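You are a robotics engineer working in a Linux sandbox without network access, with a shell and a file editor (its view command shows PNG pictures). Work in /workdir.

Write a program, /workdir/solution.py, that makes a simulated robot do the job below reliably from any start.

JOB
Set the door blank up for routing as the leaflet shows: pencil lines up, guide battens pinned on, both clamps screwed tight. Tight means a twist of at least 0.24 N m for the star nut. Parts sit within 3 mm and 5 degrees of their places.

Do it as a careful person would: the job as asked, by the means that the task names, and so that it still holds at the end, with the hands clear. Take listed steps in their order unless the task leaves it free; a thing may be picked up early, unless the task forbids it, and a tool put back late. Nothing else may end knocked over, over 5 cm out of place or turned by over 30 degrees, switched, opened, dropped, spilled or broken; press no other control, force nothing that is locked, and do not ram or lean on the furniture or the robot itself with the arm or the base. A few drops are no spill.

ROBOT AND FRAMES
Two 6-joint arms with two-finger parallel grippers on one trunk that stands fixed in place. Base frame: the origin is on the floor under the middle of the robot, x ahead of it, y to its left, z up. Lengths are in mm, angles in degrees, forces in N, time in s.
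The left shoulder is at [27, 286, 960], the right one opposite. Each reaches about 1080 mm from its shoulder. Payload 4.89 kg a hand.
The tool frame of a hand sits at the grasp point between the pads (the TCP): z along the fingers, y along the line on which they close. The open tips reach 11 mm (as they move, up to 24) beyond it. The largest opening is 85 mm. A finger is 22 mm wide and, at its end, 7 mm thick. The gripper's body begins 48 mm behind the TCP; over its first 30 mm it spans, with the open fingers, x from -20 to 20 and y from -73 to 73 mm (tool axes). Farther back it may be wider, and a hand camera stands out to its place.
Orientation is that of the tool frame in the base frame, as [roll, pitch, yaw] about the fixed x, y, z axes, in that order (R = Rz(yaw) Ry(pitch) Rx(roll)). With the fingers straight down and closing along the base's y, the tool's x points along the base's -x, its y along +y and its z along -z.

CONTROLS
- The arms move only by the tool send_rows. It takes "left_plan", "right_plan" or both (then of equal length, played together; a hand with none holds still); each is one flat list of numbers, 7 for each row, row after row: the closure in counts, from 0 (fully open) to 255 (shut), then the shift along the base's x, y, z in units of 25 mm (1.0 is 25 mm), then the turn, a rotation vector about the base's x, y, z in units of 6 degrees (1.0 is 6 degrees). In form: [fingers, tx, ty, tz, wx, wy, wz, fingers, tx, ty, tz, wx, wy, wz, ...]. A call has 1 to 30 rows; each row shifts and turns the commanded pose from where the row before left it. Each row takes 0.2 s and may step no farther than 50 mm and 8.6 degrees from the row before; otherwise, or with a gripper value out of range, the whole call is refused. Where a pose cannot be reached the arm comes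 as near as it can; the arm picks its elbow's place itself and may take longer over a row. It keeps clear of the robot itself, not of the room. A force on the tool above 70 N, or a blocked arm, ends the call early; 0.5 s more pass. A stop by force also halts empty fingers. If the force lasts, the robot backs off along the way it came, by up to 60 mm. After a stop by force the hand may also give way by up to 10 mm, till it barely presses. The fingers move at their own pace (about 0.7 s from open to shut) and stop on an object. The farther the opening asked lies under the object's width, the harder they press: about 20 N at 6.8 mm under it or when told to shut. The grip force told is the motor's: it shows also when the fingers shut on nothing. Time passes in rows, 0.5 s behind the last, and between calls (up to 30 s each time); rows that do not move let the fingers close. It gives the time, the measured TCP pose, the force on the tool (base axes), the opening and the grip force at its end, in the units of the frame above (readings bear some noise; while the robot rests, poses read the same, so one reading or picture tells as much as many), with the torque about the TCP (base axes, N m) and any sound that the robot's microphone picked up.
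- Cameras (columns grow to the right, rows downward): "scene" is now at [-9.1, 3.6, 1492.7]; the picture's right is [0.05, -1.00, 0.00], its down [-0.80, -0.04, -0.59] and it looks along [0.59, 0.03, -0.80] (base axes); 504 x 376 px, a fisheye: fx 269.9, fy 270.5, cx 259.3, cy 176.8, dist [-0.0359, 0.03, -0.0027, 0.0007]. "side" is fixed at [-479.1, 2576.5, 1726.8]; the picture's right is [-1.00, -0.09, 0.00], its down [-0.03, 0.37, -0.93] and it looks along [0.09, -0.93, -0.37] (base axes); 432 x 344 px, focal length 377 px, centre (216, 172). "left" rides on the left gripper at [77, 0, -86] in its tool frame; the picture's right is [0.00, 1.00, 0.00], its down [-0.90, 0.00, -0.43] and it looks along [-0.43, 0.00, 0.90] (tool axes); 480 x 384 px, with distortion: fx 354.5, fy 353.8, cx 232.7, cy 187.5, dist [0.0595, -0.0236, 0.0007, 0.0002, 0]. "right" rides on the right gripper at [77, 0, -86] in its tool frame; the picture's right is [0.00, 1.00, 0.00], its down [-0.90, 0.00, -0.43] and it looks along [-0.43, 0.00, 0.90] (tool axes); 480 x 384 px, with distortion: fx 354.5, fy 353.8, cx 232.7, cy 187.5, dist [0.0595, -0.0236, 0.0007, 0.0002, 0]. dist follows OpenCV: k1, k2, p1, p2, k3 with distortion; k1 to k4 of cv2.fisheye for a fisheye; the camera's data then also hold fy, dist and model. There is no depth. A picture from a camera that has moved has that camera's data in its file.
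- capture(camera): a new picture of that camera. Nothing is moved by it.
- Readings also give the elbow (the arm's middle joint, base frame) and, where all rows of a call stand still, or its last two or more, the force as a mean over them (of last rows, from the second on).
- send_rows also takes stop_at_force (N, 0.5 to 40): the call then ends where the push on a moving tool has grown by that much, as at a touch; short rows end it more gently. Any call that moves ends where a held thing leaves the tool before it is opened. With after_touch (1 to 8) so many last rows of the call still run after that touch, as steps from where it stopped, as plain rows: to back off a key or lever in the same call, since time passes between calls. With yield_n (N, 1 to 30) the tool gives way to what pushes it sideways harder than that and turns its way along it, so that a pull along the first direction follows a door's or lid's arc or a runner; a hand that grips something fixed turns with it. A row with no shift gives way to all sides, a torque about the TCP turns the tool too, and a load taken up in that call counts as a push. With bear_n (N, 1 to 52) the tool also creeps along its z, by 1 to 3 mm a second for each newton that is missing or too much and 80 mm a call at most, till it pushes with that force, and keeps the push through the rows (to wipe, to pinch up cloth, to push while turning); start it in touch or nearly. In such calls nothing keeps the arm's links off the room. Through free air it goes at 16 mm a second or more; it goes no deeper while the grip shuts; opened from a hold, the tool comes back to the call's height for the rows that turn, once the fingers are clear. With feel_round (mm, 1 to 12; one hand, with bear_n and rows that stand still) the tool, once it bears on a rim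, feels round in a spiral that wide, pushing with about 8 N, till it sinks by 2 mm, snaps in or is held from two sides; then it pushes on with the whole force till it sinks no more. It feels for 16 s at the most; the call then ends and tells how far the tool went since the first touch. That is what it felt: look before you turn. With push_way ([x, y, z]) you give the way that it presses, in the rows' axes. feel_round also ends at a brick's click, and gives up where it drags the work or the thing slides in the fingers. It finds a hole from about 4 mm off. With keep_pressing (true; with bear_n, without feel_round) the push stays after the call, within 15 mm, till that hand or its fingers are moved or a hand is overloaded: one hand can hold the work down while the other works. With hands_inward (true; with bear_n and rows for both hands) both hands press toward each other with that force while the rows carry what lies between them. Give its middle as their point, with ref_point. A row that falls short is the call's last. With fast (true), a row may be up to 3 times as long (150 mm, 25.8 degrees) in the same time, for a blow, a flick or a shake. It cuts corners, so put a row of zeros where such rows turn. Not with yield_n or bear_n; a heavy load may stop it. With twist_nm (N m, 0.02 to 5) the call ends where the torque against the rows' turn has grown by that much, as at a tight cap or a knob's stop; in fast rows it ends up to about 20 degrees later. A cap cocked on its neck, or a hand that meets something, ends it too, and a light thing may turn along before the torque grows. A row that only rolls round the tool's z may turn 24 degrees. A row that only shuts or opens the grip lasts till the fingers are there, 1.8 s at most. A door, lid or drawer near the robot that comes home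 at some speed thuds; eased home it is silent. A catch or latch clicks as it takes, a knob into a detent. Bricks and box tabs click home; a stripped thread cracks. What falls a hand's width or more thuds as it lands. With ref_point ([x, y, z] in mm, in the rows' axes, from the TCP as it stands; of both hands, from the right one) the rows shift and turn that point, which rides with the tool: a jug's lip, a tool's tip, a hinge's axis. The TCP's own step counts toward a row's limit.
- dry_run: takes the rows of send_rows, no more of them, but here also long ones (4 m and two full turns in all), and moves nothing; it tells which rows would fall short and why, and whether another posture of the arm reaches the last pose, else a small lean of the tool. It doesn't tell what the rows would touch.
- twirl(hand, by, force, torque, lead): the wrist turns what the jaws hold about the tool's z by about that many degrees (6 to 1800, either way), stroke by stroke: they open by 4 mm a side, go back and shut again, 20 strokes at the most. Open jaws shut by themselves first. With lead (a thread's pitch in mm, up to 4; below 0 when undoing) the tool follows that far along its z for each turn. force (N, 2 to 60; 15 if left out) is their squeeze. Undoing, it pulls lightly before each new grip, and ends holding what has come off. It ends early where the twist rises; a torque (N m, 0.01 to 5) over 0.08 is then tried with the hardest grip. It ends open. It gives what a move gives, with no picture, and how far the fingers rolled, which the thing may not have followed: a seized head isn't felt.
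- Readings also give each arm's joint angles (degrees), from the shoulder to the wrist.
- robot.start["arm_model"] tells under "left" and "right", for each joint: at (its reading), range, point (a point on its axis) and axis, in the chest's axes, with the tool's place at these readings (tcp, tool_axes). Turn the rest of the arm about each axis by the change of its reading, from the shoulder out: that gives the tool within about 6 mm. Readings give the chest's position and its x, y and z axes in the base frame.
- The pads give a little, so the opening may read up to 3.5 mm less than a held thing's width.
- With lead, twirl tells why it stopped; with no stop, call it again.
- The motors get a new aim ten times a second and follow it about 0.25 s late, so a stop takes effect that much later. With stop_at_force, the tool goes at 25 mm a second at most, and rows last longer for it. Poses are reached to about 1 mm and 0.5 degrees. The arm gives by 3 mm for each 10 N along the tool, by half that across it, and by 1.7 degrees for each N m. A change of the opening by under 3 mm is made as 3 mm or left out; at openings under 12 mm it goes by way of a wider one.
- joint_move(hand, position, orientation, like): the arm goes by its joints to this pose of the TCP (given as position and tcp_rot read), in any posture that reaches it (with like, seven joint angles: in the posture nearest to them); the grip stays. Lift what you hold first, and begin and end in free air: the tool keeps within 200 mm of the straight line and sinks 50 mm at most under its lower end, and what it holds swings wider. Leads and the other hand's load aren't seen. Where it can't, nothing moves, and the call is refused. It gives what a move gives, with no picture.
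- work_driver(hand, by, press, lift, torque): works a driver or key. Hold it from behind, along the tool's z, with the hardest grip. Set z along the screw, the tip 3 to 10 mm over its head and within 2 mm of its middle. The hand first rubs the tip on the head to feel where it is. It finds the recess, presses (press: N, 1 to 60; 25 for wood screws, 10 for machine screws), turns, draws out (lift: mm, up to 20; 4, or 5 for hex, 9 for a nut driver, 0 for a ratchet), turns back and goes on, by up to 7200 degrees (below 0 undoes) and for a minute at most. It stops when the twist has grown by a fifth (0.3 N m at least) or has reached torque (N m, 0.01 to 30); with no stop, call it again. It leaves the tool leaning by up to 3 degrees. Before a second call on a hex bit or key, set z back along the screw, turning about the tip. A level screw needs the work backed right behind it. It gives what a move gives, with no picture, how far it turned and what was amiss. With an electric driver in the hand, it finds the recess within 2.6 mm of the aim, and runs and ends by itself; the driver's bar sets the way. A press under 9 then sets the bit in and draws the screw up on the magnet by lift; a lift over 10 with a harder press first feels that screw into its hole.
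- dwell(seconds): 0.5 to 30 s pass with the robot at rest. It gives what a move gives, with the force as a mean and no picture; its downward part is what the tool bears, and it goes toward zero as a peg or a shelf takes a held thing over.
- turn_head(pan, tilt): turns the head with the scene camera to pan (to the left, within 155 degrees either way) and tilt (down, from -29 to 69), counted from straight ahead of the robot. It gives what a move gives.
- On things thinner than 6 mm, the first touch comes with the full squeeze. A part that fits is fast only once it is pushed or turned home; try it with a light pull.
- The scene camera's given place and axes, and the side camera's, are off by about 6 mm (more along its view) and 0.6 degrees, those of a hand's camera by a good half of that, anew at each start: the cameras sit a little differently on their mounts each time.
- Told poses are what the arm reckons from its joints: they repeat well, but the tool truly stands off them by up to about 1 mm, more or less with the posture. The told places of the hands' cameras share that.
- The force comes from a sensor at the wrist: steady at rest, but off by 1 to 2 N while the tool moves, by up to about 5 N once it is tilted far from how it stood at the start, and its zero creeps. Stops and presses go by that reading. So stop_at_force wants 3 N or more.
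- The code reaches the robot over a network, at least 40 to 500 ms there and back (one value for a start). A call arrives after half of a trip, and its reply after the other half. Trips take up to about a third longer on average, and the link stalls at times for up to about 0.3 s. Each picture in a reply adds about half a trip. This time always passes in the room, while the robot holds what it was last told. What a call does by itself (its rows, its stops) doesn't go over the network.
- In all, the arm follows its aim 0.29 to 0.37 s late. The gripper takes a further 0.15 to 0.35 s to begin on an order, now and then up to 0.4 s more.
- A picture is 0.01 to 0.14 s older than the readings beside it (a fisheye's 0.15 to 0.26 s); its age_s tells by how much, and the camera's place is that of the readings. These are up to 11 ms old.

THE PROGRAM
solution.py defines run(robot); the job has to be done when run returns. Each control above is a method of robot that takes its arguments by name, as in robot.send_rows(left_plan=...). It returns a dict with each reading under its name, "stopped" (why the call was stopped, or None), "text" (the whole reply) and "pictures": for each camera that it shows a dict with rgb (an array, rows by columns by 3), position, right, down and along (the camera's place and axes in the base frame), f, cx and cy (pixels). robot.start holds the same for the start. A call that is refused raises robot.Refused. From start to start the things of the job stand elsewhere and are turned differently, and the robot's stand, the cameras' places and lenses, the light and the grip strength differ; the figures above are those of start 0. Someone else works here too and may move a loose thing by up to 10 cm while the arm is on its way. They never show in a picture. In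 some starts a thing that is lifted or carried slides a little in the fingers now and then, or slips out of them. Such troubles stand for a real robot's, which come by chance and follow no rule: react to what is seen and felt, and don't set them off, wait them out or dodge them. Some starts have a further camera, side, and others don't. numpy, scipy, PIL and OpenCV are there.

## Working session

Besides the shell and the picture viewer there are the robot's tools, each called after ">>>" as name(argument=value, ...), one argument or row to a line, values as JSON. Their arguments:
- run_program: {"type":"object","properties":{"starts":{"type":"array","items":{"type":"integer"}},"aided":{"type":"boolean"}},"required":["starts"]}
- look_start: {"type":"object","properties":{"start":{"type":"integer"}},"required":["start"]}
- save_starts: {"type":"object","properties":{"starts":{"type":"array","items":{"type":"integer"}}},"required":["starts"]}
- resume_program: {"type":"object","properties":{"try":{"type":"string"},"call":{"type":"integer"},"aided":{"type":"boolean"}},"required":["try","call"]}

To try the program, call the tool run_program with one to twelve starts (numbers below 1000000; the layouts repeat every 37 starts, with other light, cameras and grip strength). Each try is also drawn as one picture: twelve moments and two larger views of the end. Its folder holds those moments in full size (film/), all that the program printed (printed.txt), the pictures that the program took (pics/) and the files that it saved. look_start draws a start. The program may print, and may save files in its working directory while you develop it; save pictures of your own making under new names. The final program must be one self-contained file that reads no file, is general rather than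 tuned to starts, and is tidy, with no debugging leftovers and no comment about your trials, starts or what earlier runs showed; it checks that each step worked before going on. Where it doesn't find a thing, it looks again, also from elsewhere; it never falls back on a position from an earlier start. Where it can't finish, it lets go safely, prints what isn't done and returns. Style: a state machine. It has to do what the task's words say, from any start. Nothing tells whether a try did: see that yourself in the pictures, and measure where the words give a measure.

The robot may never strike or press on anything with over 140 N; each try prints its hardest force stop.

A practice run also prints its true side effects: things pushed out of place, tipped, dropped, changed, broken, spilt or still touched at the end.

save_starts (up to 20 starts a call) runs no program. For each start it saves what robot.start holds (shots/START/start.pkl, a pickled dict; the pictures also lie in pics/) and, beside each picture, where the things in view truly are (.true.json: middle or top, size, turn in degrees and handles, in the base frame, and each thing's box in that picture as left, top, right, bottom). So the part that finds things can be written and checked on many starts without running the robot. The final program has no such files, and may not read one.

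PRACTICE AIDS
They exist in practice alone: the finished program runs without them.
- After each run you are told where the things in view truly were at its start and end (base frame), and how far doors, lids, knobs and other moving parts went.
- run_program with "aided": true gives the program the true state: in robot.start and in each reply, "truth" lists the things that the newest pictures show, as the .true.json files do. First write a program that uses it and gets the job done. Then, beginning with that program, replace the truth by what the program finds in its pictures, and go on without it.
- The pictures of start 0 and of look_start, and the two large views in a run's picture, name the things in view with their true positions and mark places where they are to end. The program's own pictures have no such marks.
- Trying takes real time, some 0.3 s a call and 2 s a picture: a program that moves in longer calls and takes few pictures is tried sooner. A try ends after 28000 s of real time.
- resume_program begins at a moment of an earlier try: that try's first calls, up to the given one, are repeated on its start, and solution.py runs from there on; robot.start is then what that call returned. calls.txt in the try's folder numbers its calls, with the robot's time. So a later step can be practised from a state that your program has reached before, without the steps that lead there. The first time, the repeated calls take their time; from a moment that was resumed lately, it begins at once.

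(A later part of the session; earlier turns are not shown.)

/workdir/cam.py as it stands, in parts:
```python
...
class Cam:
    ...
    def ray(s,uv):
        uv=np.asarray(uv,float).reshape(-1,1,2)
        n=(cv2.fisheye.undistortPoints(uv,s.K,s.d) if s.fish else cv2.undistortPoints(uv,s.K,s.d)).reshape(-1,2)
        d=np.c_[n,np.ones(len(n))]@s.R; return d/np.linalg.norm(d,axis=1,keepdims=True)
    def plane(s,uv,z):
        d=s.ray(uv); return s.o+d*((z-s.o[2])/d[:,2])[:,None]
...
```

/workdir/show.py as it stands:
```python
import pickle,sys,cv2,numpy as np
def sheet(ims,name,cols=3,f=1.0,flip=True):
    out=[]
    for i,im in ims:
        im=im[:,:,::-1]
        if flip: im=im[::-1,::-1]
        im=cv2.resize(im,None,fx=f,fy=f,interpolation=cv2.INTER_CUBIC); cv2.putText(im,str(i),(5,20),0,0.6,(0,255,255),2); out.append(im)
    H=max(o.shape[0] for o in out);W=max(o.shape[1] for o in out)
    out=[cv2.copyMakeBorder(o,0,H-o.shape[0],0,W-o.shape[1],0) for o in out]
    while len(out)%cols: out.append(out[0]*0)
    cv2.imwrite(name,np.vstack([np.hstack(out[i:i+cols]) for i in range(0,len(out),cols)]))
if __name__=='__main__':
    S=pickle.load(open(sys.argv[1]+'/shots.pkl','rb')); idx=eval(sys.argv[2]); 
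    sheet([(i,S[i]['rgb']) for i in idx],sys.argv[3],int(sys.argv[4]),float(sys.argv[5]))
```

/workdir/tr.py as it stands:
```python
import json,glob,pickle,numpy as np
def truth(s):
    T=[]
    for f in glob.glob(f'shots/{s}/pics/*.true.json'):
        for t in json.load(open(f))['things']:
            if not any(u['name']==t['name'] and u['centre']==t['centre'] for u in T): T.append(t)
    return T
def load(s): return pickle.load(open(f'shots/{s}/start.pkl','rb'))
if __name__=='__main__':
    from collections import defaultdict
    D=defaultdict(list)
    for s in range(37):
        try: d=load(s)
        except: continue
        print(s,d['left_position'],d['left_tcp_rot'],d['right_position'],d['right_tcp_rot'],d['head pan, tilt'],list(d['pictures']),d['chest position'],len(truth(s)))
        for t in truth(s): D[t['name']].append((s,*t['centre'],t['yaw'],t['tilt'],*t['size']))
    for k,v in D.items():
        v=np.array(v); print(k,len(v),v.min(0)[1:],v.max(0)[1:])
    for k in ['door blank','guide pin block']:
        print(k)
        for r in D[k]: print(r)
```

View /workdir/v/a.png

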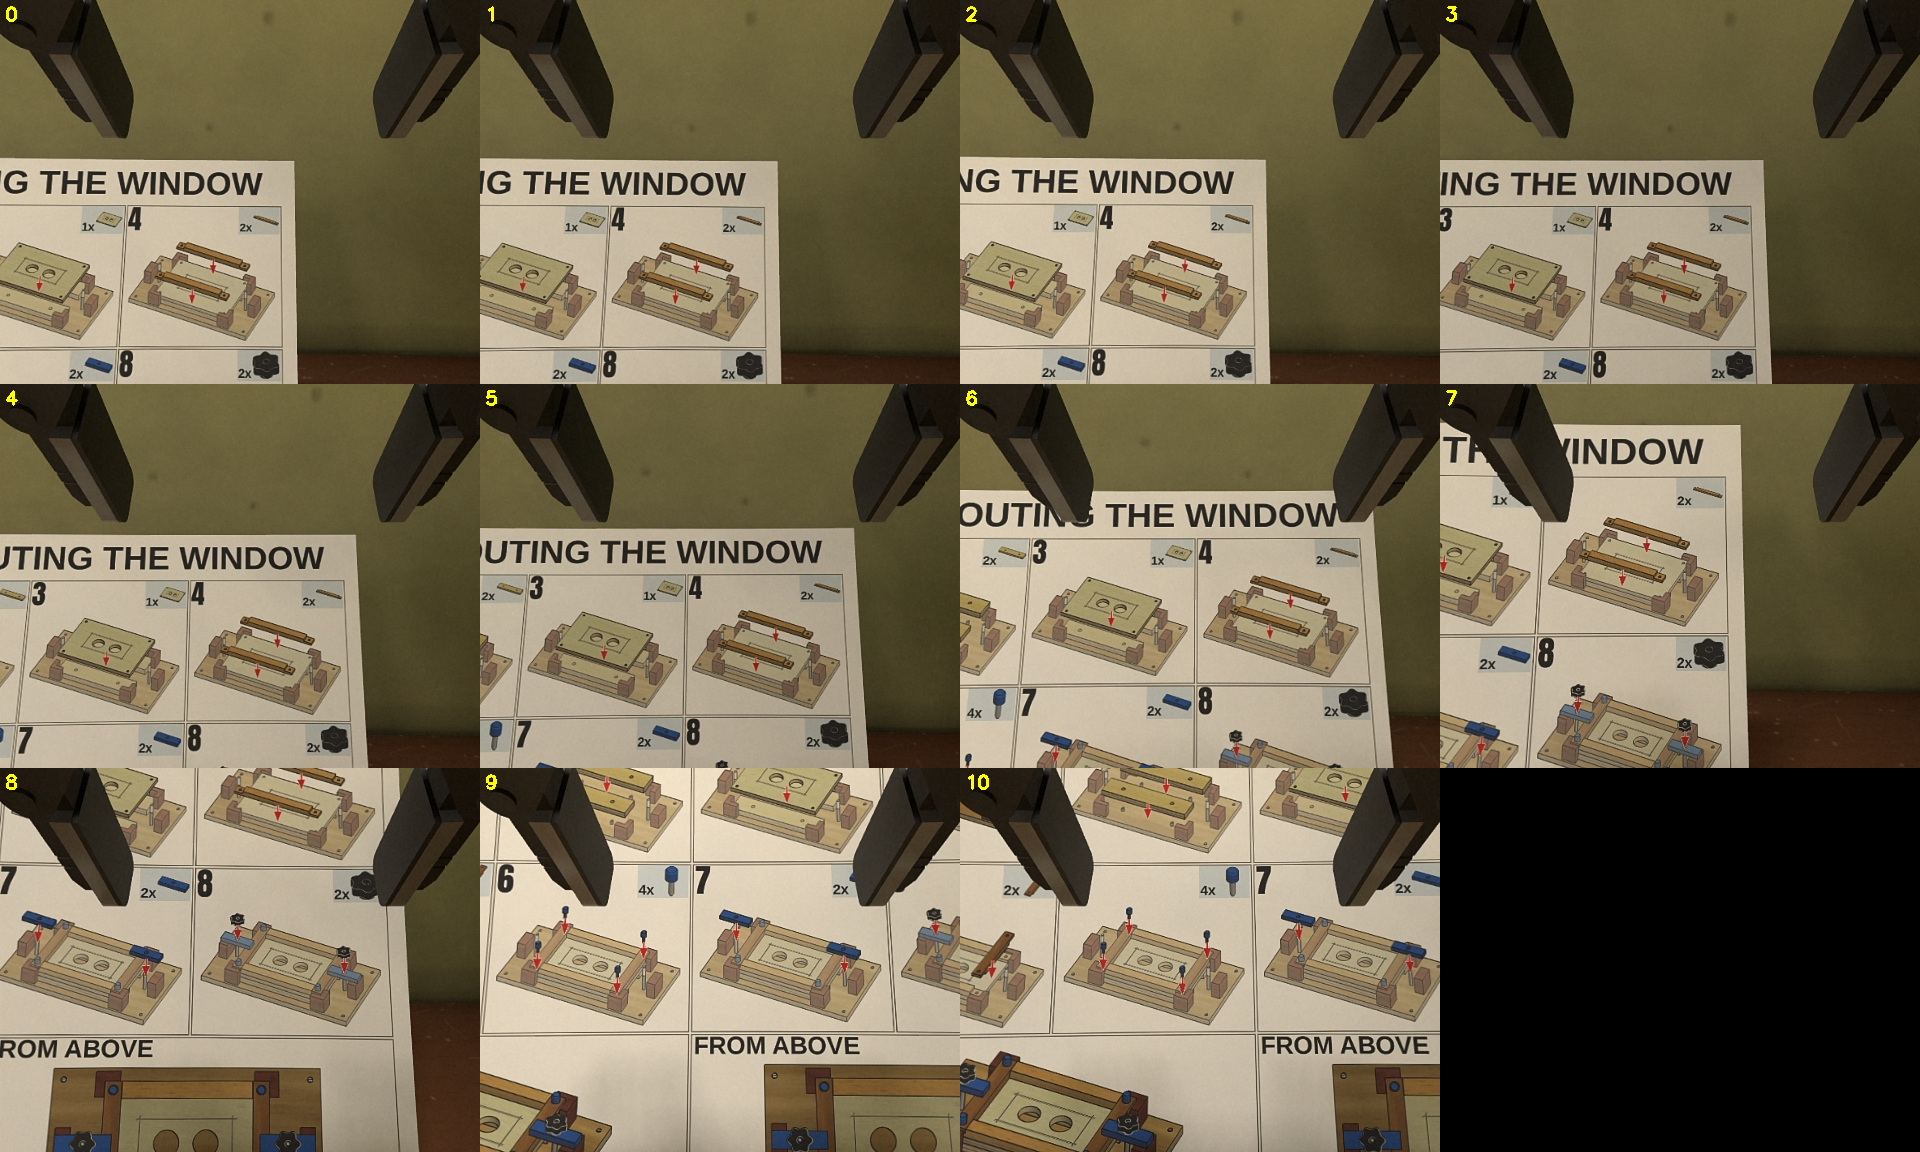

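```bash
cd /workdir; python3 show.py runs/003_start0 "range(7,11)" v/a.png 2 2.0;  python3 show.py runs/003_start0 "range(11,20)" v/b.png 3 1.35; python3 show.py runs/003_start0 "range(20,26)" v/c.png 3 1.35
```

```text
(no output)
```

View /workdir/v/a.png

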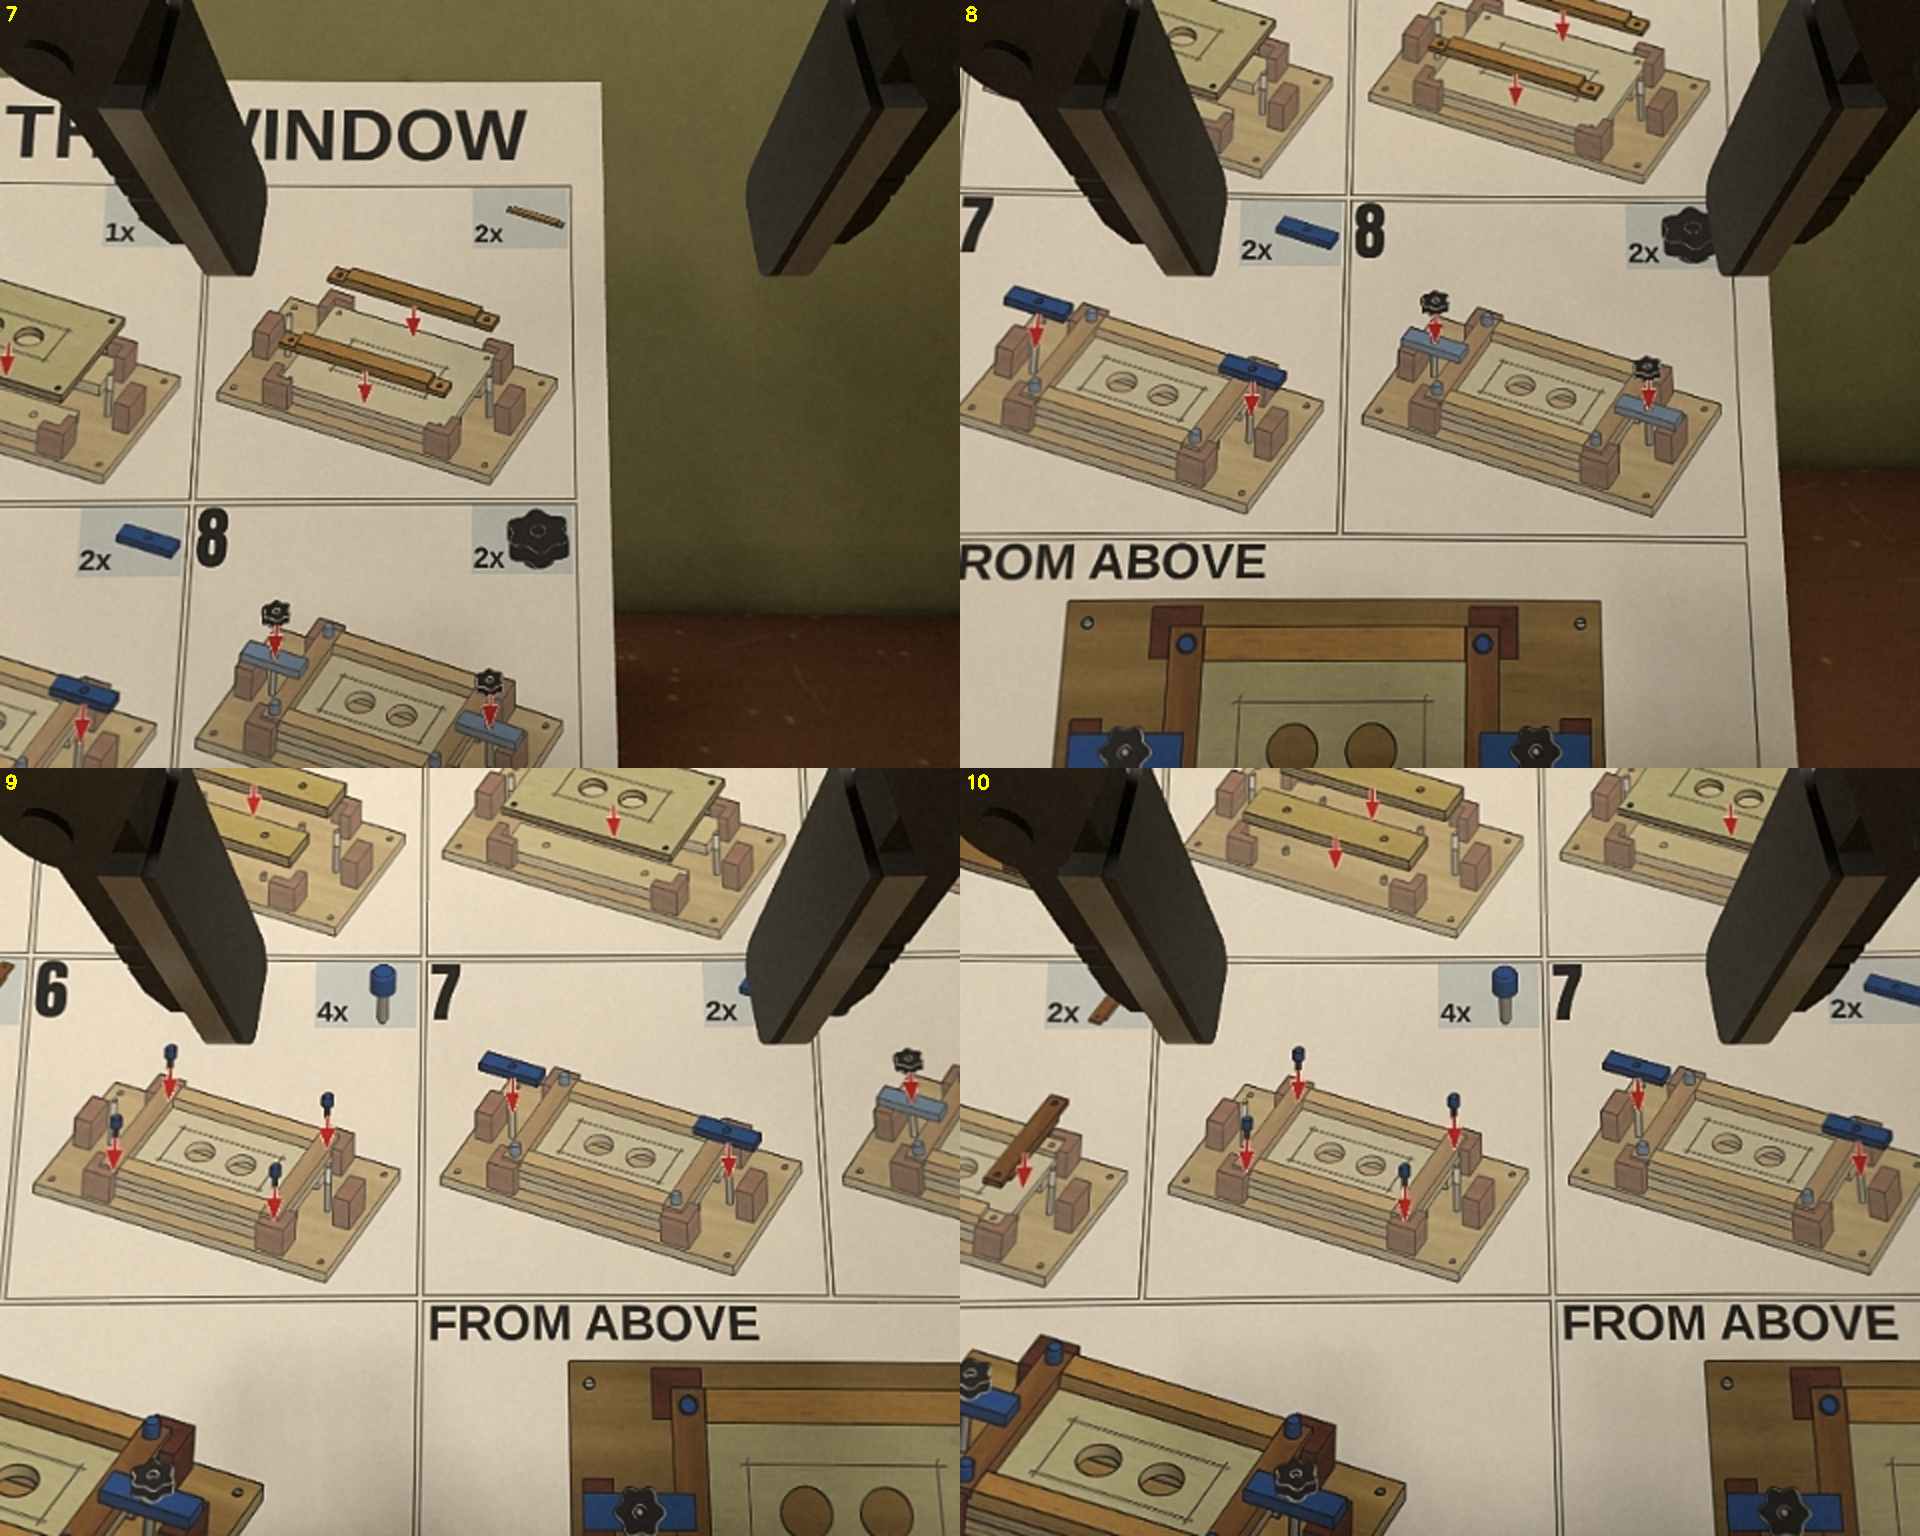

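View /workdir/v/b.png

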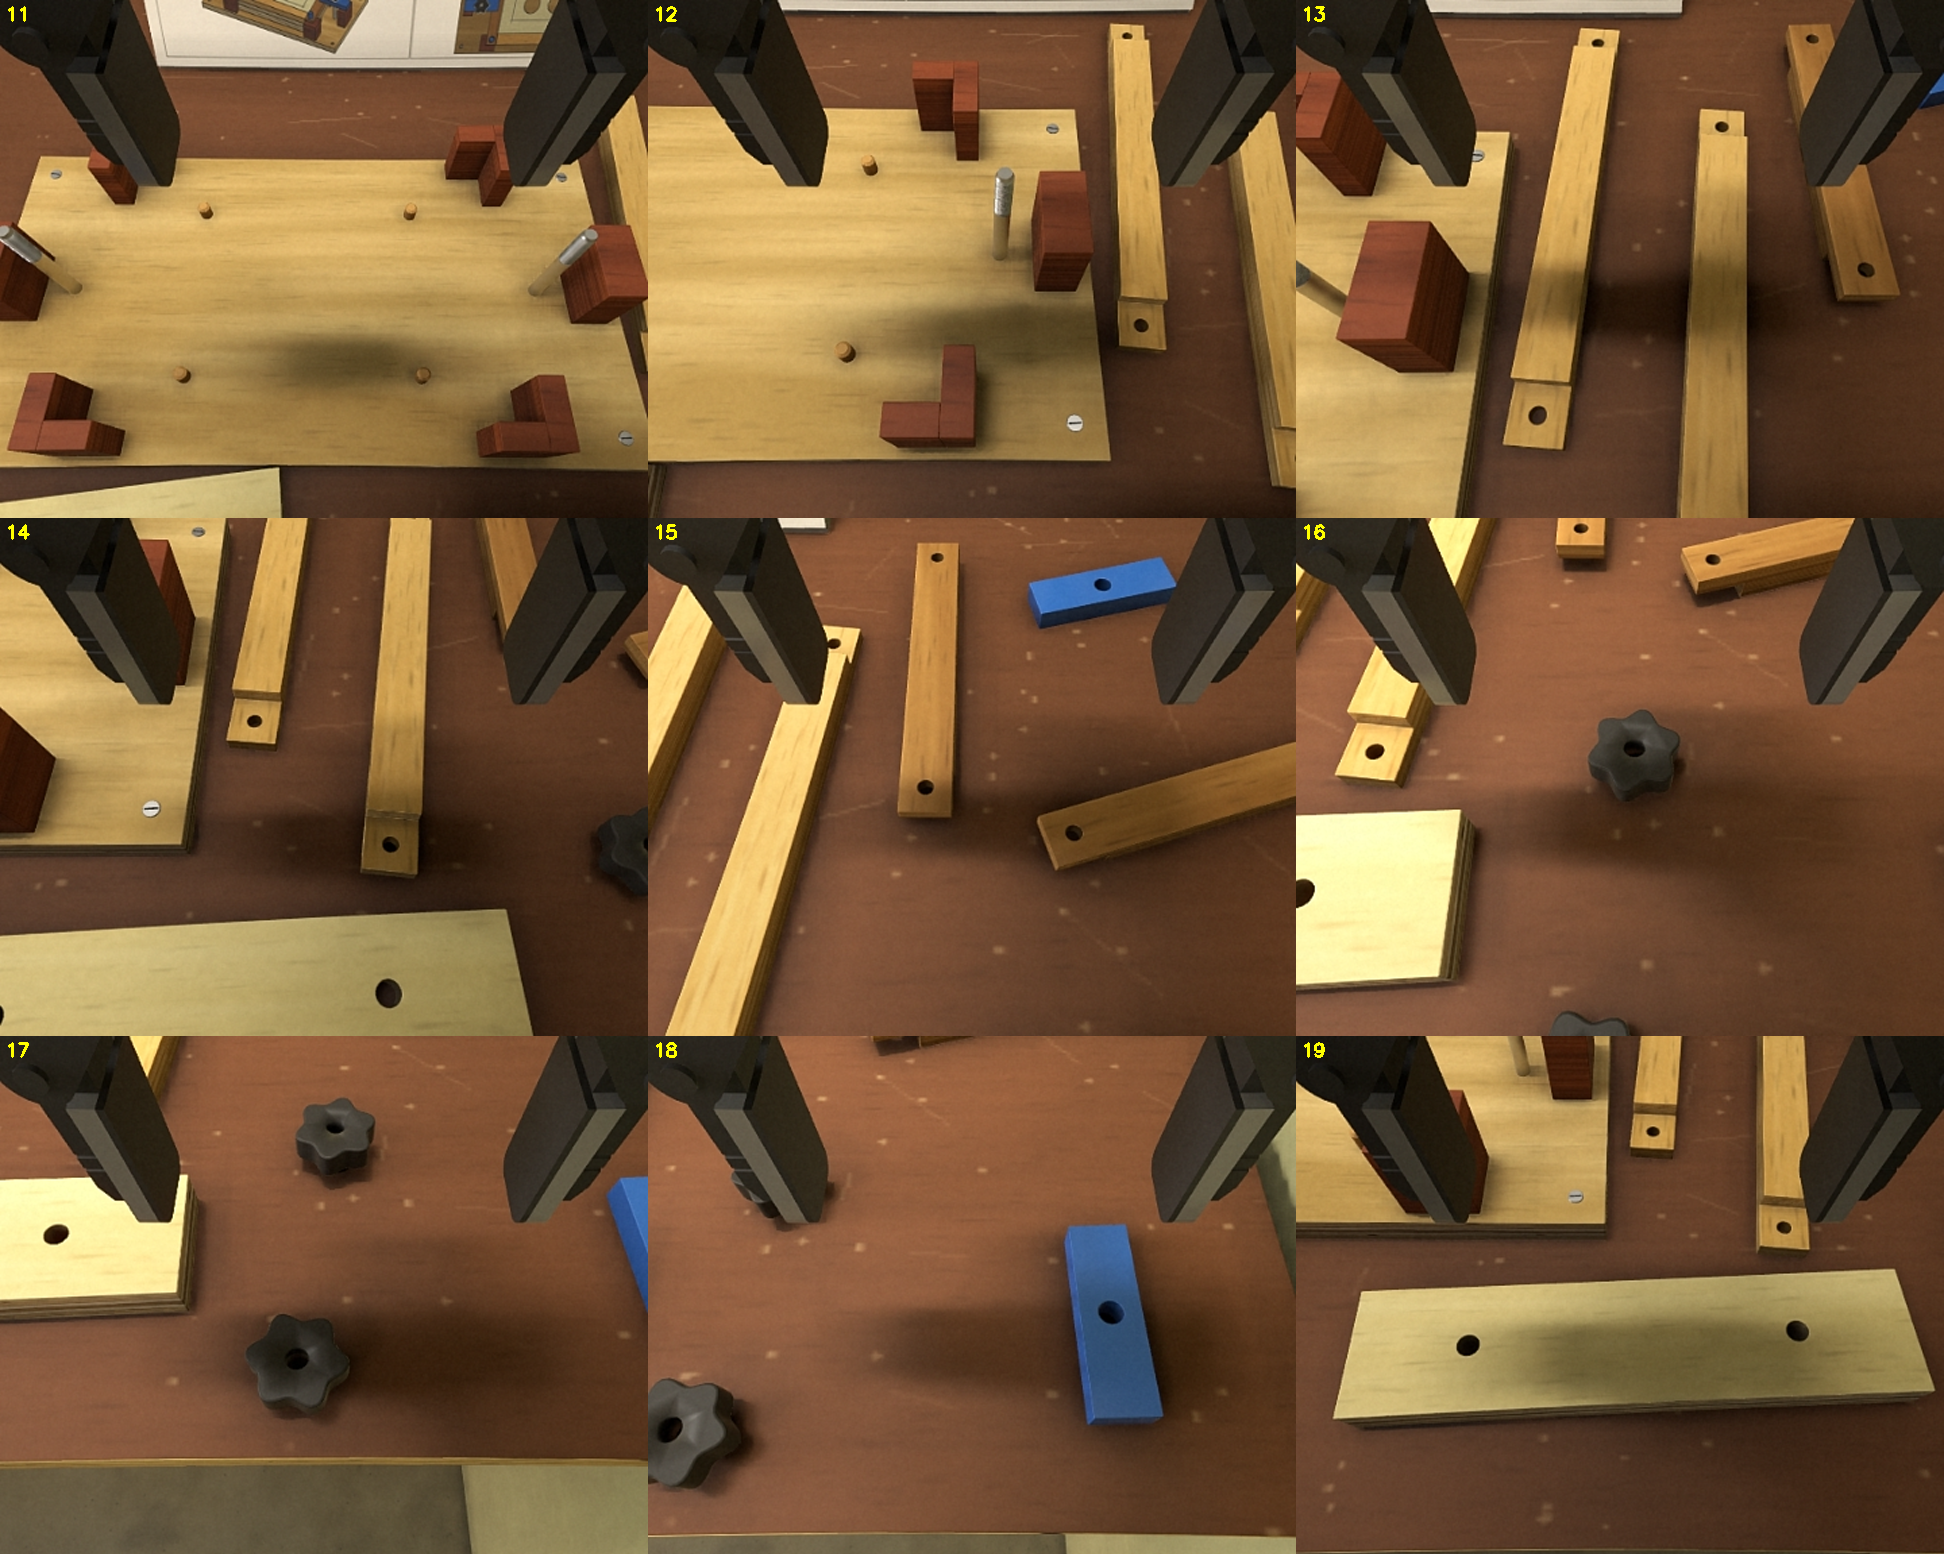

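View /workdir/v/c.png

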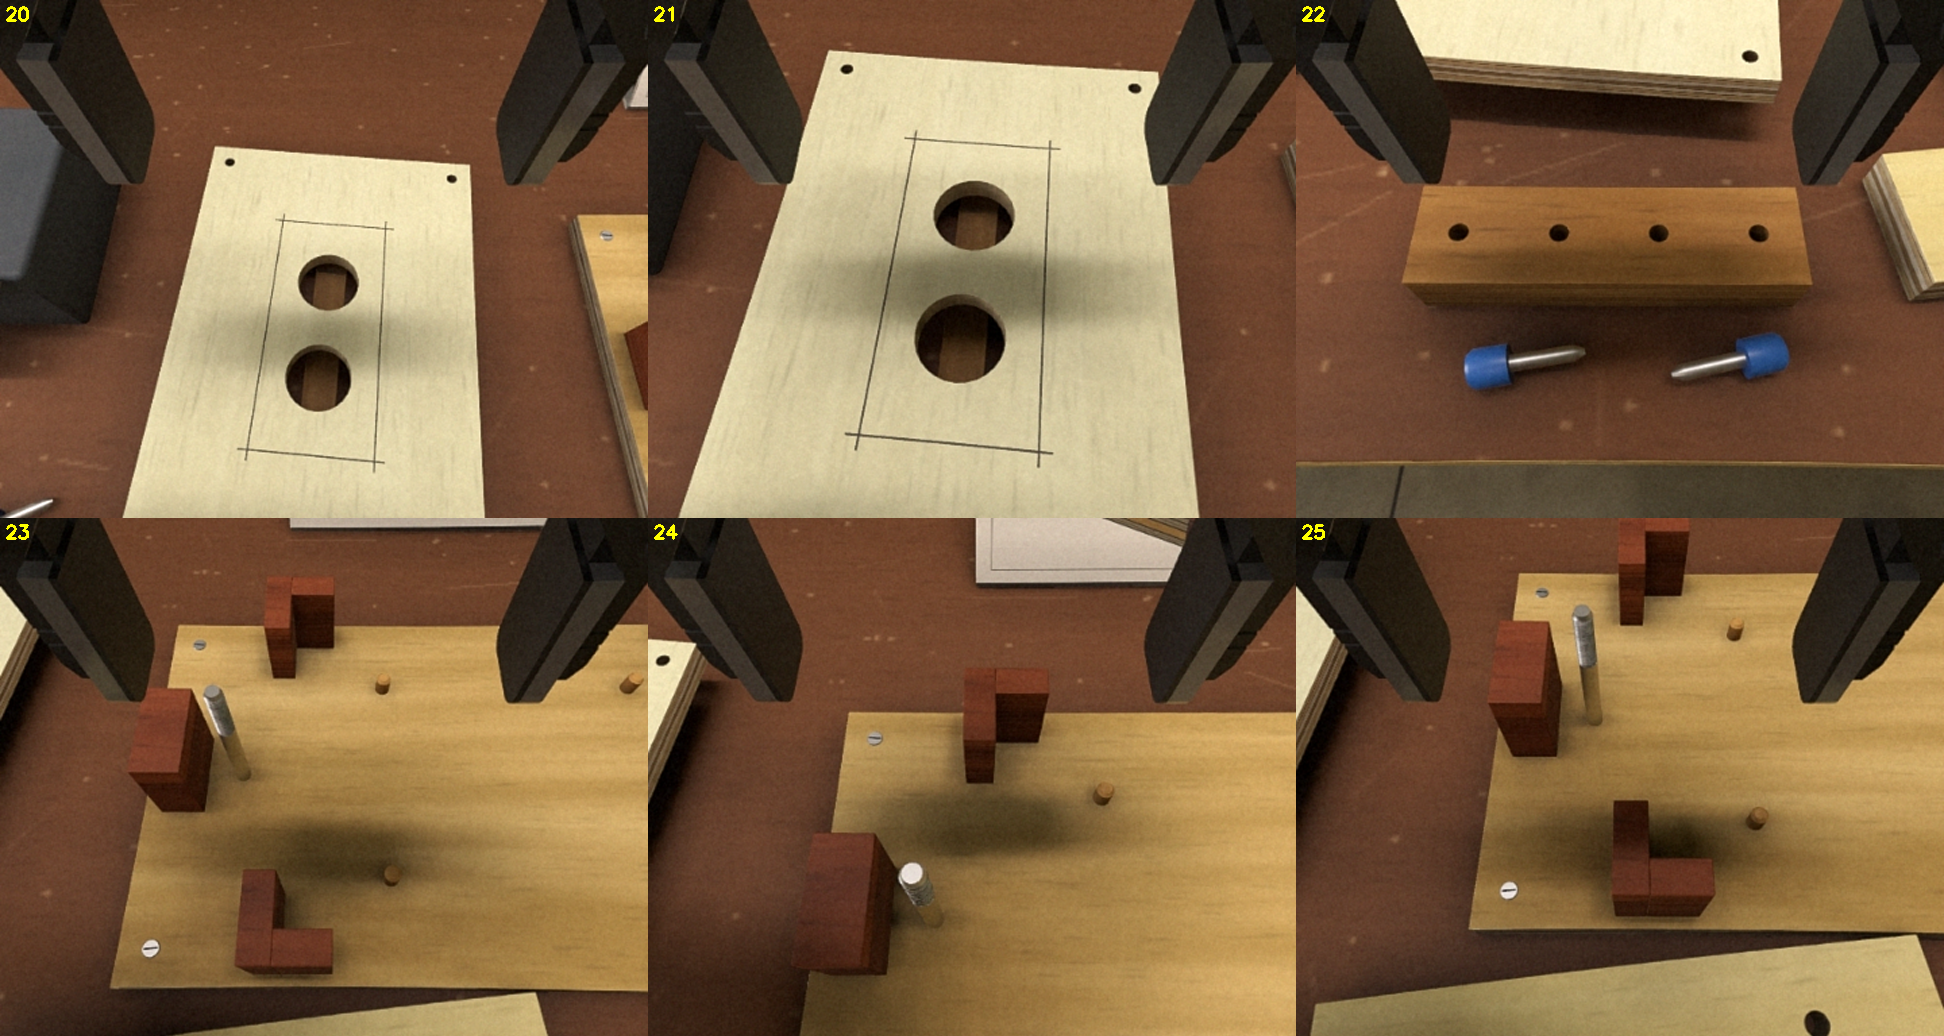

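```bash
cd /workdir; cat > t1.py <<'E'
from cam import *; import pickle
np.set_printoptions(precision=1,suppress=True,linewidth=150)
S=pickle.load(open('runs/003_start0/shots.pkl','rb'))
def px(i,X,Y):
    u=(X%648+.5)/1.35-.5; v=(Y%518+.5)/1.35-.5
    return 479-u,383-v
def tri(*obs):
    A=np.zeros((3,3));b=np.zeros(3)
    for i,X,Y in obs:
        c=Cam(S[i]); d=c.ray([px(i,X,Y)])[0]; M=np.eye(3)-np.outer(d,d); A+=M;b+=M@c.o
    return np.linalg.solve(A,b)
def pl(z,i,*pts): return Cam(S[i]).plane([px(i,*p) for p in pts],z)
print('screw FL',tri((23,199,645),(24,874,738),(25,1542,592)))
print('screw NL',tri((23,151,948),(25,1509,890),))
print('screw NR',tri((11,626,438),(12,1075,423),(14,151,808)))
print('screw FR',tri((11,561,177),(12,1052,129),(14,198,532)))
print('stud top L',tri((23,212,691),(24,912,873),(25,1582,611)))
print('stud top R',tri((11,590,233),(12,1005,173)))
print('heel L top near-left',tri((23,129,772),(25,1489,702),(24,793,973)))
print('heel L top far-right',tri((23,192,689),(25,1549,622),(24,874,833)))
print('stop FL outer',tri((23,268,577),(24,966,668)))
print('stop NL outer',tri((23,236,965),(25,1612,901)))
print('stop NL inner',tri((23,273,929),(25,1650,859)))
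print('stop NR outer',tri((11,579,450),(12,976,438)))
print('stop NR inner',tri((11,549,421),(12,940,402)))
print('dowel FL top',tri((23,384,680),(24,1105,790),(25,1737,625)))
print('dowel NR top',tri((11,424,374),(12,845,349)))
print('dowel FR top',tri((11,411,208),(12,869,161)))
for i in range(16,20): print(S[i]['tcp'][0])
for t in S[9]['truth']: print(t)
E
python3 t1.py; python3 - <<'E'
from tr import *
for s in range(37):
    T=truth(s)
    print(s,[(*map(int,t['centre']),int(t['yaw']),t['tilt']) for t in T if t['name']=='guide pin'], [t for t in T if t['name'] in('blank rest','leaflet')])
E
```

```text
screw FL [925.8 142.2 759.4]
screw NL [751.4 143.4 756.2]
screw NR [ 752.2 -222.9  752.4]
screw FR [ 927.9 -223.1  751.2]
stud top L [838.6 108.7 831.9]
stud top R [ 842.  -189.5  823.4]
heel L top near-left [814.7 146.2 807.7]
heel L top far-right [860.5 126.9 803.4]
stop FL outer [937.5  96.  799. ]
stop NL outer [740.5  97.8 788.3]
stop NL inner [752.8  83.6 798.7]
stop NR outer [ 742.2 -178.1  789.2]
stop NR inner [ 754.5 -164.   795.1]
dowel FL top [894.9  32.2 765.6]
dowel NR top [ 785.2 -113.6  757.3]
dowel FR top [ 898.3 -113.6  757.1]
[ 720.  -429.7  829.9]
[ 650.1 -430.3  829.8]
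[ 674.6 -518.1  830.1]
[ 679.6 -249.3  859.6]
{'name': 'door blank', 'centre': [858.0, 323.0, 768.0], 'size': [240.0, 170.0, 12.0], 'yaw': -5.0, 'tilt': 0, 'foot_top_z': [762.0, 774.0]}
{'name': 'guide pin', 'centre': [765.0, 483.0, 747.0], 'size': [14.0, 14.0, 40.0], 'yaw': -157.0, 'tilt': 90, 'foot_top_z': [740.0, 754.0]}
{'name': 'guide pin', 'centre': [627.0, 273.0, 747.0], 'size': [14.0, 14.0, 40.0], 'yaw': 13.0, 'tilt': 90, 'foot_top_z': [740.0, 754.0]}
{'name': 'guide pin', 'centre': [620.0, 96.0, 747.0], 'size': [14.0, 14.0, 40.0], 'yaw': 32.0, 'tilt': 90, 'foot_top_z': [740.0, 754.0]}
{'name': 'guide pin', 'centre': [627.0, 343.0, 747.0], 'size': [14.0, 14.0, 40.0], 'yaw': -170.0, 'tilt': 90, 'foot_top_z': [740.0, 754.0]}
{'name': 'backing strip', 'centre': [694.0, 86.0, 749.0], 'size': [238.0, 56.0, 18.0], 'yaw': -84.0, 'tilt': 0, 'foot_top_z': [740.0, 758.0]}
{'name': 'long guide batten', 'centre': [910.0, -269.0, 748.0], 'size': [240.0, 24.0, 16.0], 'yaw': -5.0, 'tilt': 0, 'foot_top_z': [740.0, 756.0]}
{'name': 'short guide batten', 'centre': [936.0, -402.0, 748.0], 'size': [24.0, 170.0, 16.0], 'yaw': -90.0, 'tilt': 0, 'foot_top_z': [740.0, 756.0]}
{'name': 'clamp bar', 'centre': [992.0, -496.0, 746.0], 'size': [80.0, 24.0, 12.0], 'yaw': 104.0, 'tilt': 0, 'foot_top_z': [740.0, 752.0]}
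{'name': 'backing strip', 'centre': [675.0, -249.0, 749.0], 'size': [238.0, 56.0, 18.0], 'yaw': -87.0, 'tilt': 0, 'foot_top_z': [740.0, 758.0]}
{'name': 'long guide batten', 'centre': [846.0, -336.0, 748.0], 'size': [240.0, 24.0, 16.0], 'yaw': -6.0, 'tilt': 0, 'foot_top_z': [740.0, 756.0]}
{'name': 'short guide batten', 'centre': [863.0, -536.0, 748.0], 'size': [24.0, 170.0, 16.0], 'yaw': -163.0, 'tilt': 0, 'foot_top_z': [740.0, 756.0]}
{'name': 'clamp bar', 'centre': [671.0, -565.0, 746.0], 'size': [80.0, 24.0, 12.0], 'yaw': -178.0, 'tilt': 0, 'foot_top_z': [740.0, 752.0]}
{'name': 'star nut', 'centre': [626.0, -415.0, 750.0], 'size': [35.0, 35.0, 20.0], 'yaw': -157.0, 'tilt': 0, 'foot_top_z': [740.0, 760.0]}
{'name': 'star nut', 'centre': [734.0, -429.0, 750.0], 'size': [35.0, 35.0, 20.0], 'yaw': -133.0, 'tilt': 0, 'foot_top_z': [740.0, 760.0]}
{'name': 'leaflet', 'centre': [1143.0, -120.0, 873.0], 'size': [420.0, 193.0, 265.0], 'yaw': -90.0, 'tilt': 0, 'foot_top_z': [740.0, 1005.0]}
0 [(765, 483, 747, -157, 90), (627, 273, 747, 13, 90), (620, 96, 747, 32, 90), (627, 343, 747, -170, 90)] []
1 [(615, 257, 747, -142, 90), (751, 475, 747, -150, 90), (704, 258, 747, 154, 90), (634, 431, 747, -124, 90)] []
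2 [(607, 250, 747, 105, 90), (766, 175, 747, 83, 90), (752, 445, 747, 64, 90), (741, 331, 747, 148, 90)] []
3 [(730, 362, 747, 38, 90), (817, 502, 747, -177, 90), (710, 511, 747, 58, 90), (795, 214, 747, -99, 90)] []
4 [(805, 250, 747, -66, 90), (655, 409, 747, 20, 90), (690, 241, 747, -145, 90)] []
5 [(714, 425, 747, -21, 90), (658, 412, 747, -97, 90), (773, 450, 747, -43, 90), (603, 195, 747, 142, 90)] []
6 [(735, 101, 762, -88, 90), (704, 435, 747, 57, 90), (615, 294, 747, 28, 90), (609, 11, 747, -105, 90)] []
7 [(733, 164, 747, 134, 90), (603, 270, 747, 159, 90), (685, 445, 747, -73, 90), (857, 209, 747, 55, 90)] []
8 [(752, 420, 747, 0, 90), (740, 357, 747, -158, 90), (726, 155, 747, 4, 90), (643, 472, 747, -98, 90)] []
9 [(685, 419, 747, 76, 90), (918, 420, 747, -159, 90), (839, 390, 747, -124, 90), (618, 291, 747, -173, 90)] []
10 [(824, 408, 747, -170, 90), (956, 162, 747, 154, 90), (598, 89, 747, 57, 90), (658, 425, 747, -115, 90)] []
11 [(799, 396, 747, -108, 90), (709, 295, 747, 174, 90), (777, 175, 747, 122, 90), (746, 440, 747, -15, 90)] []
12 [(893, 164, 747, 108, 90), (765, 422, 747, 161, 90), (738, 369, 747, -114, 90), (690, 258, 747, -107, 90)] []
13 [(807, 521, 747, 52, 90), (751, 480, 747, -49, 90), (679, 608, 747, 58, 90), (753, 547, 747, 139, 90)] []
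14 [(728, 480, 747, 174, 90), (770, 418, 747, -160, 90), (680, 418, 747, 115, 90), (621, 248, 747, 51, 90)] []
15 [(727, 57, 747, -173, 90), (701, 237, 747, 26, 90), (655, 438, 747, 49, 90)] []
16 [(617, 171, 747, 105, 90), (704, 465, 747, 54, 90), (805, 430, 747, -6, 90), (610, 120, 747, -168, 90)] []
17 [(706, 324, 747, 23, 90), (718, 503, 747, -28, 90), (693, 420, 747, -123, 90), (859, 193, 747, -102, 90)] []
18 [(756, 235, 747, -151, 90), (968, 137, 747, 7, 90), (677, 441, 747, 112, 90)] []
19 [(613, 150, 747, -136, 90), (787, 169, 747, 73, 90), (776, 434, 747, 179, 90), (721, 321, 747, 157, 90)] []
20 [(621, 301, 747, 78, 90), (659, 463, 747, 135, 90), (773, 324, 747, 161, 90), (623, 434, 747, -172, 90)] []
21 [(752, 470, 747, -155, 90), (730, 416, 747, -58, 90), (611, 279, 747, 161, 90), (756, 353, 747, -84, 90)] []
22 [(853, 168, 747, 99, 90), (617, 258, 747, 136, 90), (916, 163, 747, -100, 90), (677, 221, 747, -69, 90)] []
23 [(726, 101, 747, -11, 90), (683, 235, 747, 76, 90), (744, 486, 747, 163, 90), (620, 338, 747, -89, 90)] []
24 [(615, 264, 747, -155, 90), (648, 452, 747, -74, 90), (721, 56, 747, -159, 90)] []
25 [(727, 103, 747, 4, 90), (782, 452, 747, -75, 90), (727, 268, 747, -153, 90), (737, 499, 747, -174, 90)] []
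26 [(710, 432, 747, -126, 90), (729, 318, 759, -37, 22), (641, 263, 747, -15, 90), (768, 428, 747, -19, 90)] []
27 [(847, 166, 747, -102, 90), (728, 433, 747, 83, 90), (743, 483, 747, 66, 90), (707, 356, 747, 36, 90)] []
28 [(613, 170, 747, 173, 90), (725, 44, 753, -112, 113), (614, 266, 747, -46, 90), (619, 36, 747, 44, 90)] []
29 [(613, 261, 747, 116, 90), (746, 436, 747, -43, 90), (707, 337, 747, -34, 90), (725, 94, 747, -153, 90)] []
30 [(736, 410, 747, -91, 90), (634, 385, 747, 17, 90), (725, 82, 747, 10, 90)] [{'name': 'blank rest', 'centre': [860.0, 236.0, 751.0], 'size': [184.0, 110.0, 22.0], 'yaw': -16.0, 'tilt': 0, 'foot_top_z': [740.0, 762.0]}]
31 [(881, 165, 747, -92, 90), (724, 337, 747, -139, 90), (612, 256, 747, 43, 90), (953, 100, 747, 160, 90)] []
32 [(782, 472, 747, 60, 90), (744, 405, 747, 110, 90), (612, 322, 747, -42, 90)] [{'name': 'blank rest', 'centre': [865.0, 264.0, 751.0], 'size': [184.0, 110.0, 22.0], 'yaw': -5.0, 'tilt': 0, 'foot_top_z': [740.0, 762.0]}]
33 [(732, 443, 747, 106, 90), (693, 327, 747, -143, 90), (672, 413, 747, -53, 90), (635, -69, 747, -99, 90)] []
34 [(759, 346, 747, -171, 90), (789, 265, 747, 133, 90), (671, 468, 747, -145, 90), (830, 408, 747, -136, 90)] []
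35 [(823, 417, 747, 142, 90), (754, 479, 747, 50, 90), (630, 237, 747, 153, 90)] [{'name': 'blank rest', 'centre': [865.0, 256.0, 751.0], 'size': [184.0, 110.0, 22.0], 'yaw': 4.0, 'tilt': 0, 'foot_top_z': [740.0, 762.0]}]
36 [(612, 326, 747, 126, 90), (722, 160, 747, -179, 90), (611, 250, 747, -1, 90)] []
```

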